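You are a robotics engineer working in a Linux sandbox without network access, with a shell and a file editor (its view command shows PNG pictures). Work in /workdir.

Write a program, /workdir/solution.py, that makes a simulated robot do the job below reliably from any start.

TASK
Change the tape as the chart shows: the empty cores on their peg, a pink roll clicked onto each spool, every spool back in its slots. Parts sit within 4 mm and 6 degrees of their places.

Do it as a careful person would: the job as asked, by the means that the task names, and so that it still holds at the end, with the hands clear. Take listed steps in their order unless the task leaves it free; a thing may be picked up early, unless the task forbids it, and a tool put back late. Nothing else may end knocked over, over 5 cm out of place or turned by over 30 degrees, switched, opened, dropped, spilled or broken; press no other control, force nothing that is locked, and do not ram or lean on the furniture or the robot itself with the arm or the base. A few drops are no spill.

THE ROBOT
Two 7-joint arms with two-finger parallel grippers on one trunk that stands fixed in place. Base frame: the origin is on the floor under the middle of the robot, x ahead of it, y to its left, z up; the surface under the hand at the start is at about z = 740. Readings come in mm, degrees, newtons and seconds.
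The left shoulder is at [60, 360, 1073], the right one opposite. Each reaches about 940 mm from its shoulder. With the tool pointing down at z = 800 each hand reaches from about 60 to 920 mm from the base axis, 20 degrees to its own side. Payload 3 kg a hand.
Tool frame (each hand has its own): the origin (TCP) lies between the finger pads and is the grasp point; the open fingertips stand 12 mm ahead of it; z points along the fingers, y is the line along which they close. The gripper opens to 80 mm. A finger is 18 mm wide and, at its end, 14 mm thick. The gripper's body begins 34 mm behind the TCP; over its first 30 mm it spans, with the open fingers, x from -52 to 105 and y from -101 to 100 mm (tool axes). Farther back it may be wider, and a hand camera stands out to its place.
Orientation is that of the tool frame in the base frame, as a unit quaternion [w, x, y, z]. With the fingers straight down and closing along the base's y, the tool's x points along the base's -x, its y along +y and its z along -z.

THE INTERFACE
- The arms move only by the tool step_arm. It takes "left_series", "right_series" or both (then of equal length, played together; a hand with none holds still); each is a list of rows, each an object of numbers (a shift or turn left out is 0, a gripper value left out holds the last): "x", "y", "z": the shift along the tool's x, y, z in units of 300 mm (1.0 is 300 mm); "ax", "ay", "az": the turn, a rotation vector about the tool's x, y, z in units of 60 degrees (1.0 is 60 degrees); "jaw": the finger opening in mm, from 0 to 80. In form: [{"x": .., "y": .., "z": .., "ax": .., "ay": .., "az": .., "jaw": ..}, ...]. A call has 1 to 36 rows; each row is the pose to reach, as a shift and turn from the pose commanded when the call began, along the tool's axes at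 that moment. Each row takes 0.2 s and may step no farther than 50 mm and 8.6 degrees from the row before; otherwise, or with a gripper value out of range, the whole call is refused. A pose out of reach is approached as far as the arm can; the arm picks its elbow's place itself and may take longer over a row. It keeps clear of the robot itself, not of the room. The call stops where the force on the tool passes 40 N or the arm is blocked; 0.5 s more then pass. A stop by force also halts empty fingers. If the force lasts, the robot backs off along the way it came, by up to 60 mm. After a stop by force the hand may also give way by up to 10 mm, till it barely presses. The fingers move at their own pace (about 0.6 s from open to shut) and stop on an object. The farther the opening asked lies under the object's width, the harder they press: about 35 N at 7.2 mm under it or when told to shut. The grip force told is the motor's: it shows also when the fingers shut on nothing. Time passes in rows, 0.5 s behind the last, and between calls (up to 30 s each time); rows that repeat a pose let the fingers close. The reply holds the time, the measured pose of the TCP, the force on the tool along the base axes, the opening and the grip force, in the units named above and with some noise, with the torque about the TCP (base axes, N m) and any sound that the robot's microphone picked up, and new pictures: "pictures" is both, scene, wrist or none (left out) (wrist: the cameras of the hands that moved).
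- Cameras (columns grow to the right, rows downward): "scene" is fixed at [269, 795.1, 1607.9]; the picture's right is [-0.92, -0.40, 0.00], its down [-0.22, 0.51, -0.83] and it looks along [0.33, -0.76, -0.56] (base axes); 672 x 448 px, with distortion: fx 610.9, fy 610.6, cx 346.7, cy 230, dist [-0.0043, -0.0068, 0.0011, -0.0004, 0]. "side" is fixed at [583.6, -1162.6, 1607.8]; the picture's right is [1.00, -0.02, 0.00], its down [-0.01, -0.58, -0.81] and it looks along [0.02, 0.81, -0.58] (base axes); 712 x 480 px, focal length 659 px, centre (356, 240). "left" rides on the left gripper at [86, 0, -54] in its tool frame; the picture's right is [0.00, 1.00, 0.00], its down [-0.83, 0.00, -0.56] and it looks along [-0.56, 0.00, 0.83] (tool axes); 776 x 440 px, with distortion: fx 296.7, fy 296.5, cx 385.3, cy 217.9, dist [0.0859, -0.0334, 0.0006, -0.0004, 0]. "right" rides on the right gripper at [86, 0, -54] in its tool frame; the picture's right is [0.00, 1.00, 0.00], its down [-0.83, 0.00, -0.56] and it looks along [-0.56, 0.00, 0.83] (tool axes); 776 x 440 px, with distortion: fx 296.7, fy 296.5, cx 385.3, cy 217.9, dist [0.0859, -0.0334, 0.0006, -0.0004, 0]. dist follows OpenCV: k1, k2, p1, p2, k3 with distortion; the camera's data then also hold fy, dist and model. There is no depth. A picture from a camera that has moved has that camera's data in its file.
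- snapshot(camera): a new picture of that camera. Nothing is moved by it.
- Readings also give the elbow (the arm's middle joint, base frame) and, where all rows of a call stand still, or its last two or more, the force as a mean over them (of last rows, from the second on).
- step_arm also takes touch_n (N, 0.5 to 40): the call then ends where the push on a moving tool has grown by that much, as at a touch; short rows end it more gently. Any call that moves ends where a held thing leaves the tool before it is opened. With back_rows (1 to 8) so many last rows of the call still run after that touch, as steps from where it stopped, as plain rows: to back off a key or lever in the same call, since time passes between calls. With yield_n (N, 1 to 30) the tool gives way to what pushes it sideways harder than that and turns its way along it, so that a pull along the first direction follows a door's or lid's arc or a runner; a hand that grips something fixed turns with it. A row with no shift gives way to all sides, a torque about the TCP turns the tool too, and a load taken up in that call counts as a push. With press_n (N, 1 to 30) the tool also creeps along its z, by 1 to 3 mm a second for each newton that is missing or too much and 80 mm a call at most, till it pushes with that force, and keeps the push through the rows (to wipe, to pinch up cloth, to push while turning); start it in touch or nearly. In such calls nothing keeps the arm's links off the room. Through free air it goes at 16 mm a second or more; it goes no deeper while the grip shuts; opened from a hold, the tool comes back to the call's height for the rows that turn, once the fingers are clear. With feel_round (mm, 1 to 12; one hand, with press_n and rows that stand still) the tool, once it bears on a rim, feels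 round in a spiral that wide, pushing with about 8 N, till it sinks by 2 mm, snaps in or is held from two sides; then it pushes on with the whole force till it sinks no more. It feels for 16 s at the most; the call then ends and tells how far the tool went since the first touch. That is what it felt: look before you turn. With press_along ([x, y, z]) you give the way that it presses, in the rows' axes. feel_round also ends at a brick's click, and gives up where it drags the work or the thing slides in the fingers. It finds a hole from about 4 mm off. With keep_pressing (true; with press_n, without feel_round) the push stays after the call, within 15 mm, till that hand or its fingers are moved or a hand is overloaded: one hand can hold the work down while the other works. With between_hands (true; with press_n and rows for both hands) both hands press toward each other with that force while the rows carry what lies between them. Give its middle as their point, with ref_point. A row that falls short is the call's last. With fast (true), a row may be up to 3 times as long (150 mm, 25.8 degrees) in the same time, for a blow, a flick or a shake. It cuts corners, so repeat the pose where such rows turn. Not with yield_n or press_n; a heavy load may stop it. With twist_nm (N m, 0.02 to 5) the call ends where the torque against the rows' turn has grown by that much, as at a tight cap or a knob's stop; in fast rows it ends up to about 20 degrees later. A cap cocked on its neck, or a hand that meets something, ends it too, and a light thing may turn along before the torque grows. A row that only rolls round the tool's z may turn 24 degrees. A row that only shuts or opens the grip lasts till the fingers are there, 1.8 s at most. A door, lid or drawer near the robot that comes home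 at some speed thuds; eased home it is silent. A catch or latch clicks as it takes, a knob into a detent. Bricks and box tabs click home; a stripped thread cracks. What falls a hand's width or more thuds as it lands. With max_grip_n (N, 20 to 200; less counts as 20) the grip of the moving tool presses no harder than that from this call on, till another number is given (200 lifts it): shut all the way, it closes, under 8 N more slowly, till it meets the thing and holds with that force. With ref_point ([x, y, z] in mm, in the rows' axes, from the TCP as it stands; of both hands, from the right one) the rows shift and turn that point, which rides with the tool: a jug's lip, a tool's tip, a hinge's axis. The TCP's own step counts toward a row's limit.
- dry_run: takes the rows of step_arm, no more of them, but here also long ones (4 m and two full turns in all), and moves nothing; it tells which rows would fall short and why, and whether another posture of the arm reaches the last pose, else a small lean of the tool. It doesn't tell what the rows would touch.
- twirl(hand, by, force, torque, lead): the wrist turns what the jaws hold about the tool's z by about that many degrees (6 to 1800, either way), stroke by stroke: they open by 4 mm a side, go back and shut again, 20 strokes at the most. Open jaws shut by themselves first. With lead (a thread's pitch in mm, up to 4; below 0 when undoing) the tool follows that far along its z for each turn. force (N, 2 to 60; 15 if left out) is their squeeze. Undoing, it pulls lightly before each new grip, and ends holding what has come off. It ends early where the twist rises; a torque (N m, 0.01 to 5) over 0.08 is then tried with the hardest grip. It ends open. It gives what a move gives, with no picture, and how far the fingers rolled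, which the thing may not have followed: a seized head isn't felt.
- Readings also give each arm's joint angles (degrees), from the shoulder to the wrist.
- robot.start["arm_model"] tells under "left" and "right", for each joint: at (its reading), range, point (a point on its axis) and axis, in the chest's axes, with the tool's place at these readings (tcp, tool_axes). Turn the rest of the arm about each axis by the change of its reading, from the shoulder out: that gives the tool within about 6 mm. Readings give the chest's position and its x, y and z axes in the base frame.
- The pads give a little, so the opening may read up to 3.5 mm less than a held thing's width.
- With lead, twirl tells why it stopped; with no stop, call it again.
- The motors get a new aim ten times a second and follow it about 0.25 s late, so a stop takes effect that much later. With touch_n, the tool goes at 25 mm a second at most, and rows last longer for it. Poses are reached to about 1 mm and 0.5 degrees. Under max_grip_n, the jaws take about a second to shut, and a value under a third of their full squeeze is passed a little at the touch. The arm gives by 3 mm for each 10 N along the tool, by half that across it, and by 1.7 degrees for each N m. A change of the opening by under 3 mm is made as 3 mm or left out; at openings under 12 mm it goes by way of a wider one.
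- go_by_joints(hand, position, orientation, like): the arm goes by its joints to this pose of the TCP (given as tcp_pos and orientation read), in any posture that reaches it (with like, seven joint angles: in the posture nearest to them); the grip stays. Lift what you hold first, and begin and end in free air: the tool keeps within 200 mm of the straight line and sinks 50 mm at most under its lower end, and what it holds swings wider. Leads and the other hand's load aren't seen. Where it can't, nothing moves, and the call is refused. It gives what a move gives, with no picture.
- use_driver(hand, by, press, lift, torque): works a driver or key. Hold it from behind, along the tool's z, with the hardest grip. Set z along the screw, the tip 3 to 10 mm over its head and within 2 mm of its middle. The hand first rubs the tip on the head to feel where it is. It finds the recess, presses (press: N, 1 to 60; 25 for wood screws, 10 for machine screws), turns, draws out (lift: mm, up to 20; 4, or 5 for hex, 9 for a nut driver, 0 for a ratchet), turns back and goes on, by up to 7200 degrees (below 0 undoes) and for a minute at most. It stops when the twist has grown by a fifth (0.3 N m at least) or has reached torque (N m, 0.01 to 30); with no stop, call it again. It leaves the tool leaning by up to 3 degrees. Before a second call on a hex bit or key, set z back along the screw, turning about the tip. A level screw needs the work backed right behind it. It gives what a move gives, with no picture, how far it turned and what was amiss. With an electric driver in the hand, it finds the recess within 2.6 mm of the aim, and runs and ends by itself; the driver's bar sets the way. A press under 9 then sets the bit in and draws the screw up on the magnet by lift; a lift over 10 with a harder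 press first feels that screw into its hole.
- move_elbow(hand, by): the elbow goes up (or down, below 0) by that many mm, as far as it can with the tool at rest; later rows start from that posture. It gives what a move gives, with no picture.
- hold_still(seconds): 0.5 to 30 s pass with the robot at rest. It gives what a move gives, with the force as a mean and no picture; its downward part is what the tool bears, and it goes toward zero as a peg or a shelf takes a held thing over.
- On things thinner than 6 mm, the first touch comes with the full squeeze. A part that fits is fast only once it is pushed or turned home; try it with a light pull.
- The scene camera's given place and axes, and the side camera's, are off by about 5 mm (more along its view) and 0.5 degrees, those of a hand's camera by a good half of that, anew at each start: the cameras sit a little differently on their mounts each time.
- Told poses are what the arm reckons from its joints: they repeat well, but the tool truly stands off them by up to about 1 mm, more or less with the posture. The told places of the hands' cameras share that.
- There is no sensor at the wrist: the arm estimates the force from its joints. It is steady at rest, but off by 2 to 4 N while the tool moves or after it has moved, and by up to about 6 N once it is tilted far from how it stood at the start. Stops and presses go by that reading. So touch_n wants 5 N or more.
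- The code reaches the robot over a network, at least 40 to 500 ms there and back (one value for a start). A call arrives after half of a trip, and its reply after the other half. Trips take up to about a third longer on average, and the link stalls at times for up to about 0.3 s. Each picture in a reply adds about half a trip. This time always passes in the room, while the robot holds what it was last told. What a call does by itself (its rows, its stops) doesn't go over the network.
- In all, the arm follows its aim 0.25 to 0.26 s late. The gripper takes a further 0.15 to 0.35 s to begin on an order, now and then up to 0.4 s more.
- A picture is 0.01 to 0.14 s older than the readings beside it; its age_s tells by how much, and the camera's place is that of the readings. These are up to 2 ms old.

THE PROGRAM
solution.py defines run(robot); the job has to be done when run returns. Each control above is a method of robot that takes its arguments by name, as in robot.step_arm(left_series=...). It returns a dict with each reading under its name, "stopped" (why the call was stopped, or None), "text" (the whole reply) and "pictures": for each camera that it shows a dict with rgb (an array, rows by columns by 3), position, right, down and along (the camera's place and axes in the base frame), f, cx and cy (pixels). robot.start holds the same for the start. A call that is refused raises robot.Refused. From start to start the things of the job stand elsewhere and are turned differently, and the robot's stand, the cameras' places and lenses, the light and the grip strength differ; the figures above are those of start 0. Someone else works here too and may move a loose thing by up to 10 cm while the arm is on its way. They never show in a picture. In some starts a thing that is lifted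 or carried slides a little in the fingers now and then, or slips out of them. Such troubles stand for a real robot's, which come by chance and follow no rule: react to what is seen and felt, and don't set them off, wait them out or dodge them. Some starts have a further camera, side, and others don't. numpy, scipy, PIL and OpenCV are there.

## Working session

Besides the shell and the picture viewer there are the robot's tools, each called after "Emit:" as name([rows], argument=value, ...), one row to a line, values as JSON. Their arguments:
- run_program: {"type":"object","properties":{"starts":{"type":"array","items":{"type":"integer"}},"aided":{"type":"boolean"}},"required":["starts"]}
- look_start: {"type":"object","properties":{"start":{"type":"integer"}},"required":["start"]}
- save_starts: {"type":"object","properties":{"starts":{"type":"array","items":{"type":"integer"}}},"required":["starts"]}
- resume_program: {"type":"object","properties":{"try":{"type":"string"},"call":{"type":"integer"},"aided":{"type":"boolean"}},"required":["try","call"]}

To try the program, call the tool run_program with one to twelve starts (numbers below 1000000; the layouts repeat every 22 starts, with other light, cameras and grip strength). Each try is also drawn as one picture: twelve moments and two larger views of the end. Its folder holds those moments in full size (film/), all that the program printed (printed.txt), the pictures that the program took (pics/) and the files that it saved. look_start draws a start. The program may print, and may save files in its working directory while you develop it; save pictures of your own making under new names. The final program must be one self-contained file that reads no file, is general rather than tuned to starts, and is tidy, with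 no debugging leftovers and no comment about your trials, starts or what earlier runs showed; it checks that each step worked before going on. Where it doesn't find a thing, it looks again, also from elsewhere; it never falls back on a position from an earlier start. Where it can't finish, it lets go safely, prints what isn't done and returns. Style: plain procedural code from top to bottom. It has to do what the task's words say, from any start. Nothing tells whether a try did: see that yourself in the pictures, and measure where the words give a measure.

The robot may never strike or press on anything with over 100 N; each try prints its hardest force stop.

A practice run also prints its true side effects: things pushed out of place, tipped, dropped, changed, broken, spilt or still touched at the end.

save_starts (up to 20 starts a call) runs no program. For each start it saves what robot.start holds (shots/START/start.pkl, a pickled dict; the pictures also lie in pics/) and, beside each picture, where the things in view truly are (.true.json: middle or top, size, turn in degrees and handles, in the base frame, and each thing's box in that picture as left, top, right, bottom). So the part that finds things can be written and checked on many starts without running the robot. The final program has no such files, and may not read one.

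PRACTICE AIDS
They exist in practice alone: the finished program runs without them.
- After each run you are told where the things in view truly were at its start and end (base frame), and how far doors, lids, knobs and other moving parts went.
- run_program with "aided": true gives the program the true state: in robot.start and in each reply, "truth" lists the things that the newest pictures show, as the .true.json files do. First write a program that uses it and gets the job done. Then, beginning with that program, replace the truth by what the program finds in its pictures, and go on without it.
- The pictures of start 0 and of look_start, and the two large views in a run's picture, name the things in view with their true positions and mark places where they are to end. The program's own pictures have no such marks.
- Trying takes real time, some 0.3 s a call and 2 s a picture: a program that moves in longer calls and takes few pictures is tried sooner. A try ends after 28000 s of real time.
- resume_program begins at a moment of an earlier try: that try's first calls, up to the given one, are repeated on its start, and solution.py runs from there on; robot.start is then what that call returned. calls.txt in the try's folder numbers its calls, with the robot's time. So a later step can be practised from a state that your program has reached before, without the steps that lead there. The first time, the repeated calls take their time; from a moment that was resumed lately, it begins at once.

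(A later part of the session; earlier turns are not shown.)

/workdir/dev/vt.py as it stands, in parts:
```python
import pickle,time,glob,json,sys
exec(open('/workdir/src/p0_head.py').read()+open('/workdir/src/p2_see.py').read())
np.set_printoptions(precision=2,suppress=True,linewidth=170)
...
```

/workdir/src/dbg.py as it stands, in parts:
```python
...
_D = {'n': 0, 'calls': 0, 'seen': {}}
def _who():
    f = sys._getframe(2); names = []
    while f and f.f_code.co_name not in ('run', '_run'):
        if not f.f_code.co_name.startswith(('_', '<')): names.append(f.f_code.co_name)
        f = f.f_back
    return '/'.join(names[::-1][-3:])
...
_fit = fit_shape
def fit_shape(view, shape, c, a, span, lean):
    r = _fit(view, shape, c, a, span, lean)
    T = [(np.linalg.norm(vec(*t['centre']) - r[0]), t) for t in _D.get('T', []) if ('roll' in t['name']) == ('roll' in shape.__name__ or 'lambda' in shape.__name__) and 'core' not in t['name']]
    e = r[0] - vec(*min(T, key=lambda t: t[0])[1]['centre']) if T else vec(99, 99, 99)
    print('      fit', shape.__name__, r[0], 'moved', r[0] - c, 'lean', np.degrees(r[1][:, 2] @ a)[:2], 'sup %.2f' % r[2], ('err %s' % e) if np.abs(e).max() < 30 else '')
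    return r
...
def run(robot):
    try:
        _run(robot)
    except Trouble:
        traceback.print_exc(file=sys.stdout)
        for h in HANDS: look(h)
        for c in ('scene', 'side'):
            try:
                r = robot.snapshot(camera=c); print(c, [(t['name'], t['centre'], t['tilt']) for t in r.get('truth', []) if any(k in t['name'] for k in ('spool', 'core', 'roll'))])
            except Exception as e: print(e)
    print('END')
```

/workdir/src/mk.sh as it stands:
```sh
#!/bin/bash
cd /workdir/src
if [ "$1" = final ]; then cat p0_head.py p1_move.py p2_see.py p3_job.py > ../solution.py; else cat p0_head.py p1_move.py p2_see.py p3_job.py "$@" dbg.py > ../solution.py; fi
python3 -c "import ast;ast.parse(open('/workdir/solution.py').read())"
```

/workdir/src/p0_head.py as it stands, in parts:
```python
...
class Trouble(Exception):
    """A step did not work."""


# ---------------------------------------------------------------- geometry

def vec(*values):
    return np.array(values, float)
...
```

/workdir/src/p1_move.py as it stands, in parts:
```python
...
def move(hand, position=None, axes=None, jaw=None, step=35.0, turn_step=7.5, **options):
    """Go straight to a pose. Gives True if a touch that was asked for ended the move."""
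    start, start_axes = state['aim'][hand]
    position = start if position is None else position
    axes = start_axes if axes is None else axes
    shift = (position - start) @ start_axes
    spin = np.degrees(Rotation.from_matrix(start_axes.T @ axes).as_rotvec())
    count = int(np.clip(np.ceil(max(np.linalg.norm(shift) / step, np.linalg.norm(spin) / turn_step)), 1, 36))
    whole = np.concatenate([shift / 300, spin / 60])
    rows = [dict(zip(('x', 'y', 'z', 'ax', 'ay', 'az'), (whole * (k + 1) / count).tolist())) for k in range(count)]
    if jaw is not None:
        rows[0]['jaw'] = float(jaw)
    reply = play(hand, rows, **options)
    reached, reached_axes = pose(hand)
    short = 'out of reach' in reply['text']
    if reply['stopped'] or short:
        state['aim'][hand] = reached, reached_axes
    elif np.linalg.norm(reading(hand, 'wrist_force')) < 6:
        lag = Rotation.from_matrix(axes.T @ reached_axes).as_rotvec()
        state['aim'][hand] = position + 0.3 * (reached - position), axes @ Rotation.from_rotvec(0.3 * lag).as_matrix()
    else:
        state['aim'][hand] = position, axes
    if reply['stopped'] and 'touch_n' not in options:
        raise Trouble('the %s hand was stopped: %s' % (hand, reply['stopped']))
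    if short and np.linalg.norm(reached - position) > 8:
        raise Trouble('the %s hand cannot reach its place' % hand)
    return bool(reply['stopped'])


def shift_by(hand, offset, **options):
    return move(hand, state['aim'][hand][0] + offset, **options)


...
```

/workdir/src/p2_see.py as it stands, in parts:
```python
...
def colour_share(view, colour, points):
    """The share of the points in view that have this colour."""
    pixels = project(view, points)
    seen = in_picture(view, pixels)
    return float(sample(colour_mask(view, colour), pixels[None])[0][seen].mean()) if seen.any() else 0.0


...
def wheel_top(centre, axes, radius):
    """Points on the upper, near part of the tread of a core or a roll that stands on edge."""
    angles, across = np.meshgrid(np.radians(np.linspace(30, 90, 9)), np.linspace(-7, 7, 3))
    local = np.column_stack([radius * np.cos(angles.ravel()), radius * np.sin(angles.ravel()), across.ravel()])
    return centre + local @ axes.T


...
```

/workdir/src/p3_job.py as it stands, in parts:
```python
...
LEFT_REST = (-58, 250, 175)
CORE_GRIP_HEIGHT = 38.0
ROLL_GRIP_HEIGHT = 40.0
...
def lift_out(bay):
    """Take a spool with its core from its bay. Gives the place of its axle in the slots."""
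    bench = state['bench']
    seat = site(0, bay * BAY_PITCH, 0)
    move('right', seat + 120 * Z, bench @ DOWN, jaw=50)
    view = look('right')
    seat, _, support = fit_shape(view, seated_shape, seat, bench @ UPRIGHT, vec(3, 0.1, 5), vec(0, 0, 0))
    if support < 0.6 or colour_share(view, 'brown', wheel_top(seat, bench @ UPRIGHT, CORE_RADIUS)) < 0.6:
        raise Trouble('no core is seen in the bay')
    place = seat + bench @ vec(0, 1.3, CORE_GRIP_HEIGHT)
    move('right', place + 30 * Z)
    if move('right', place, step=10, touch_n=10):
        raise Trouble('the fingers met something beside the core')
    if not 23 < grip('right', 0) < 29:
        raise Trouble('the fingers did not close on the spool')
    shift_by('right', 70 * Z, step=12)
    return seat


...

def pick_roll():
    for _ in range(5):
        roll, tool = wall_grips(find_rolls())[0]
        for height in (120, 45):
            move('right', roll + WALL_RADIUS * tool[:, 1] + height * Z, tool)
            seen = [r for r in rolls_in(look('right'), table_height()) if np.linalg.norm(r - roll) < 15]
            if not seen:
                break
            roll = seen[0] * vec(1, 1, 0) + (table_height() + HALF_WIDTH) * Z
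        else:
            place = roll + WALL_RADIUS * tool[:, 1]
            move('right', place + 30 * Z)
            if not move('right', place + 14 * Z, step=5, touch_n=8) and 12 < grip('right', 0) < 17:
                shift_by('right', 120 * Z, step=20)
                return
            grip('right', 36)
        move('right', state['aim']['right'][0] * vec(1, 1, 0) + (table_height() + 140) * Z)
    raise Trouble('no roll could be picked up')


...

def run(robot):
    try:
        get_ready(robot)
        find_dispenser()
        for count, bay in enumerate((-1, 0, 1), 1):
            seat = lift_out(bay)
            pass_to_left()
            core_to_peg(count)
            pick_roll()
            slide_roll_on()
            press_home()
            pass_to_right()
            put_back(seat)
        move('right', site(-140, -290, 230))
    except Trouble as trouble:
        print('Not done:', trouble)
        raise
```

View /tmp/m.png

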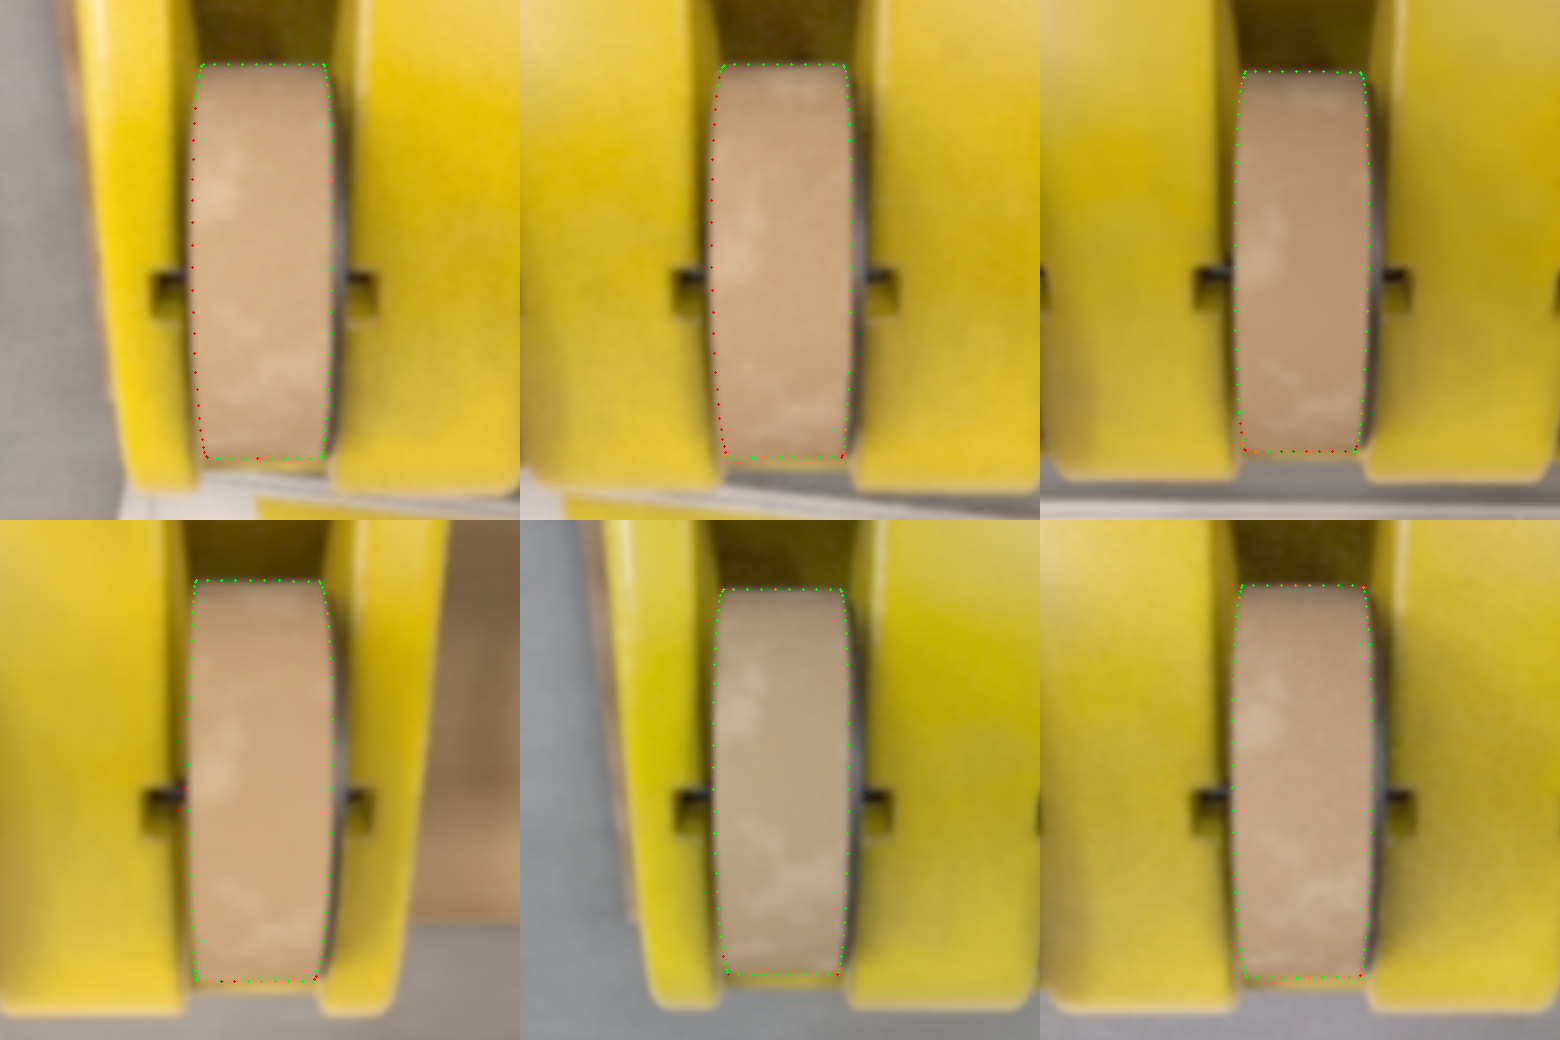

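```bash
cd /workdir; python3 - <<'E'
p='src/p0_head.py'; s=open(p).read()
s=s.replace('''    """A step did not work."""
''','''    """A step did not work."""


class Slip(Trouble):
    """A held thing has left the fingers."""
''')
open(p,'w').write(s)
p='src/p1_move.py'; s=open(p).read()
s=s.replace('''    if reply['stopped'] and 'touch_n' not in options:''','''    if 'left the tool' in (reply['stopped'] or ''):
        raise Slip('a part slipped out of the %s hand' % hand)
    if reply['stopped'] and 'touch_n' not in options:''')
open(p,'w').write(s)
p='src/p3_job.py'; s=open(p).read()
s=s.replace("CORE_GRIP_HEIGHT = 38.0","CORE_GRIP_HEIGHT = 35.0")
s=s.replace("if support < 0.6 or colour_share(view, 'brown', wheel_top(seat","if support < 0.45 or colour_share(view, 'brown', wheel_top(seat")
s=s.replace('''def run(robot):''','''def again(step, *arguments):
    for _ in range(4):
        try:
            return step(*arguments)
        except Slip:
            shift_by('right', 30 * Z)
    raise Trouble('a part keeps slipping out of the fingers')


def run(robot):''')
s=s.replace("seat = lift_out(bay)","seat = again(lift_out, bay)").replace("            pick_roll()\n","            again(pick_roll)\n")
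open(p,'w').write(s)
p='src/dbg.py'; s=open(p).read()
s=s.replace('''    r = _fit(view, shape, c, a, span, lean)
''','''    r = _fit(view, shape, c, a, span, lean)
    _D.setdefault('fits', []).append(dict(n=_D['n'], shape=shape.__name__, who=_who(), c=c, a=a, span=span, lean=lean, r=r))
''').replace("    print('END')","    pickle.dump(_D['fits'], open('fits.pkl', 'wb'))\n    print('END')")
open(p,'w').write(s)
E
src/mk.sh; cat > dev/summ.py <<'E'
import sys,re,glob
for d in sys.argv[1:]:
    L=open(d+'/printed.txt').read().split('\n')
    print('==',d,[l for l in L if l.startswith('Not done')], 'snaps',sum('snap' in l for l in L))
    for i,l in enumerate(L):
        if 'left the tool' in l or 'thud' in l or ('heard' in l and 'snap' not in l) or ('stopped' in l and 'put_back' not in l): print('   ',l[:190])
        m=re.search(r'fit (\S+) .*moved \[(.*?)\].*sup (\S+)(?: err \[(.*?)\])?',l)
        if m:
            mv=[float(x) for x in m[2].split()]; who=next(k for k in L[i::-1] if k.startswith('#'))
            if 'three' in m[1] or 'pick_roll' in who or 'calibrate' in who: continue
            er=[float(x) for x in (m[4] or '0').split()]
            if max(map(abs,mv))>4.5 or float(m[3])<0.58 or max(map(abs,er))>2.2: print('   ',who[:60],'|',l.strip()[:150])
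E
python3 dev/summ.py runs/013*
```

```text
== runs/013_start2 [] snaps 3
    #94 141 look v025_r lift_out/look   | fit seated_shape [708.5  -0.2 829.2] moved [-0.7  0.2  3.8] lean [-0.  0.] sup 0.85 err [ 0.5 -0.2  4.2]
    #101 152 look v026_l pass_to_left/look spool [709, 78, 825]  | fit flange_shape [651.3 -18.8 995.3] moved [ 0.3  1.5 -5.1] lean [ 0.2 -0. ] sup 0.87 err [ 0.3  1.2 -0.7]
    #178 268 look v045_r lift_out/look   | fit seated_shape [708.4  77.8 829.4] moved [-0.9  0.2  4. ] lean [-0.  0.] sup 0.93 err [-0.6 -0.2  4.4]
    #185 280 look v046_l pass_to_left/look spool [652, -19, 995] | fit flange_shape [651.9 -18.  993.9] moved [ 0.9  2.3 -6.5] lean [-0.3 -0.3] sup 0.89 err [-0.1  1.  -1.1]
== runs/013_start4 ['Not done: the right hand was stopped: stopped in row 4 (right hand): the held thing left the tool; the commanded pose is now the measured one'] snaps 1
    #10 19 look v005_r lift_out/look   | fit seated_shape [707.1 -78.1 830.3] moved [-0.6 -0.1  3.7] lean [-0.  0.] sup 0.82 err [-0.9 -0.1  5.3]
    #17 32 look v006_l pass_to_left/look spool [650, -19, 995] t | fit flange_shape [649.8 -18.6 994.9] moved [ 0.   1.3 -6.8] lean [ 0.  -0.1] sup 0.89 err [-0.2  0.4 -0.1]
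    #59 102 look v017_r slide_roll_on/roll_in_right/look   | fit roll_shape [ 649.   -95.4 1002.3] moved [0.  1.2 0.4] lean [-0.  -0.2] sup 0.80 err [0.  0.6 2.3]
    #70 119 look v021_r press_home/look spool [650, -20, 1002] t | fit roll_shape [ 650.6  -27.4 1004.2] moved [0.9 1.5 2.6] lean [0.5 2.7] sup 0.90 err [0.6 0.6 3.2]
    #92 160 look v024_r put_back/look spool [709, 78, 825] t90 | | fit <lambda> [707.4 -79.  828.2] moved [ 0.3 -0.9 -2.1] lean [-0.3  0.1] sup 0.93 err [0.4 0.  3.2]
    #94 163 look v025_r lift_out/look   | fit seated_shape [707.7  -0.3 830.7] moved [-0.1 -0.3  4. ] lean [-0.  0.] sup 0.91 err [-1.3 -0.3  5.7]
    #98 170 r lift_out/shift_by/move [706.9   1.4 906.5] F [0.4, -1.2, -0.1] w 0.0 q [23, 45, 8, 76, -6, 60, 33] ['stopped in row 4 (right hand): the held thing left the tool; the commanded pose
    Not done: the right hand was stopped: stopped in row 4 (right hand): the held thing left the tool; the commanded pose is now the measured one
        raise Trouble('the %s hand was stopped: %s' % (hand, reply['stopped']))
    <run_path>.Trouble: the right hand was stopped: stopped in row 4 (right hand): the held thing left the tool; the commanded pose is now the measured one
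== runs/013_start5 [] snaps 3
== runs/013_start6 ['Not done: the right hand was stopped: stopped in row 5 (right hand): the held thing left the tool; the commanded pose is now the measured one'] snaps 2
    #59 88 look v017_r slide_roll_on/roll_in_right/look   | fit roll_shape [ 652.   -91.  1000.1] moved [1.3 5.  0.4] lean [0.2 0.4] sup 0.81 err [1.  1.  0.1]
    #66 97 look v020_l slide_roll_on/look roll [650, -27, 1000]  | fit roll_behind_spool_shape [ 650.   -27.4 1000.4] moved [0.3 5.4 0.6] lean [ 0.3 -0.2] sup 0.86 err [-0.  -0.4  0.4]
    #94 138 look v025_r lift_out/look spool [709, 78, 825] t90 | | fit seated_shape [707.9   0.3 828.9] moved [-0.1 -0.1  3.6] lean [-0.  0.] sup 0.89 err [-1.1  0.3  3.9]
    #178 256 look v045_r lift_out/look   | fit seated_shape [707.6  78.3 828.7] moved [-0.3 -0.1  3.4] lean [-0.  0.] sup 0.85 err [-1.4  0.3  3.7]
    #182 261 r lift_out/shift_by/move [707.9  79.3 914.5] F [0.4, 0.9, -0.3] w 0.0 q [26, 56, 14, 56, -12, 69, 38] ['stopped in row 5 (right hand): the held thing left the tool; the commanded po
    Not done: the right hand was stopped: stopped in row 5 (right hand): the held thing left the tool; the commanded pose is now the measured one
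        raise Trouble('the %s hand was stopped: %s' % (hand, reply['stopped']))
    <run_path>.Trouble: the right hand was stopped: stopped in row 5 (right hand): the held thing left the tool; the commanded pose is now the measured one
== runs/013_start7 ['Not done: the right hand was stopped: stopped in row 5 (right hand): the held thing left the tool; the commanded pose is now the measured one'] snaps 1
    #94 130 look v025_r lift_out/look spool [709, 78, 825] t90 | | fit seated_shape [708.3   0.4 827.9] moved [ 0.8 -0.6  2.9] lean [-0.  0.] sup 0.85 err [-0.7  0.4  2.9]
    #98 136 r lift_out/shift_by/move [707.8   1.7 920.6] F [-0.3, 0.9, 0.4] w 0.0 q [21, 44, 12, 76, -10, 61, 34] ['stopped in row 5 (right hand): the held thing left the tool; the commanded pos
    Not done: the right hand was stopped: stopped in row 5 (right hand): the held thing left the tool; the commanded pose is now the measured one
        raise Trouble('the %s hand was stopped: %s' % (hand, reply['stopped']))
    <run_path>.Trouble: the right hand was stopped: stopped in row 5 (right hand): the held thing left the tool; the commanded pose is now the measured one
== runs/013_start8 ['Not done: the right hand was stopped: stopped in row 3 (right hand): the held thing left the tool; the commanded pose is now the measured one'] snaps 2
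    #10 16 look v005_r lift_out/look   | fit seated_shape [707.5 -77.6 828.7] moved [-0.6  0.2  4. ] lean [-0.  0.] sup 0.93 err [-0.5  0.4  3.7]
    #17 26 look v006_l pass_to_left/look spool [650, -20, 995] t | fit flange_shape [650.5 -18.7 994.7] moved [ 0.4  1.2 -5. ] lean [-0.2 -0.2] sup 0.87 err [ 0.5  1.3 -0.3]
    #94 136 look v025_r lift_out/look   | fit seated_shape [707.7   0.1 828.2] moved [-0.3 -0.1  3.6] lean [-0.  0.] sup 0.86 err [-0.3  0.1  3.2]
    #178 256 look v045_r lift_out/look   | fit seated_shape [707.9  77.8 828.1] moved [-0.  -0.4  3.5] lean [-0.  0.] sup 0.92 err [-1.1 -0.2  3.1]
    #222 319 r pick_roll/shift_by/move [ 694.  -235.9  823. ] F [-1.5, 0.9, -1.4] w 0.0 q [0, 37, 11, 105, -11, 39, -72] ['stopped in row 3 (right hand): the held thing left the tool; the comman
    Not done: the right hand was stopped: stopped in row 3 (right hand): the held thing left the tool; the commanded pose is now the measured one
        raise Trouble('the %s hand was stopped: %s' % (hand, reply['stopped']))
    <run_path>.Trouble: the right hand was stopped: stopped in row 3 (right hand): the held thing left the tool; the commanded pose is now the measured one
```

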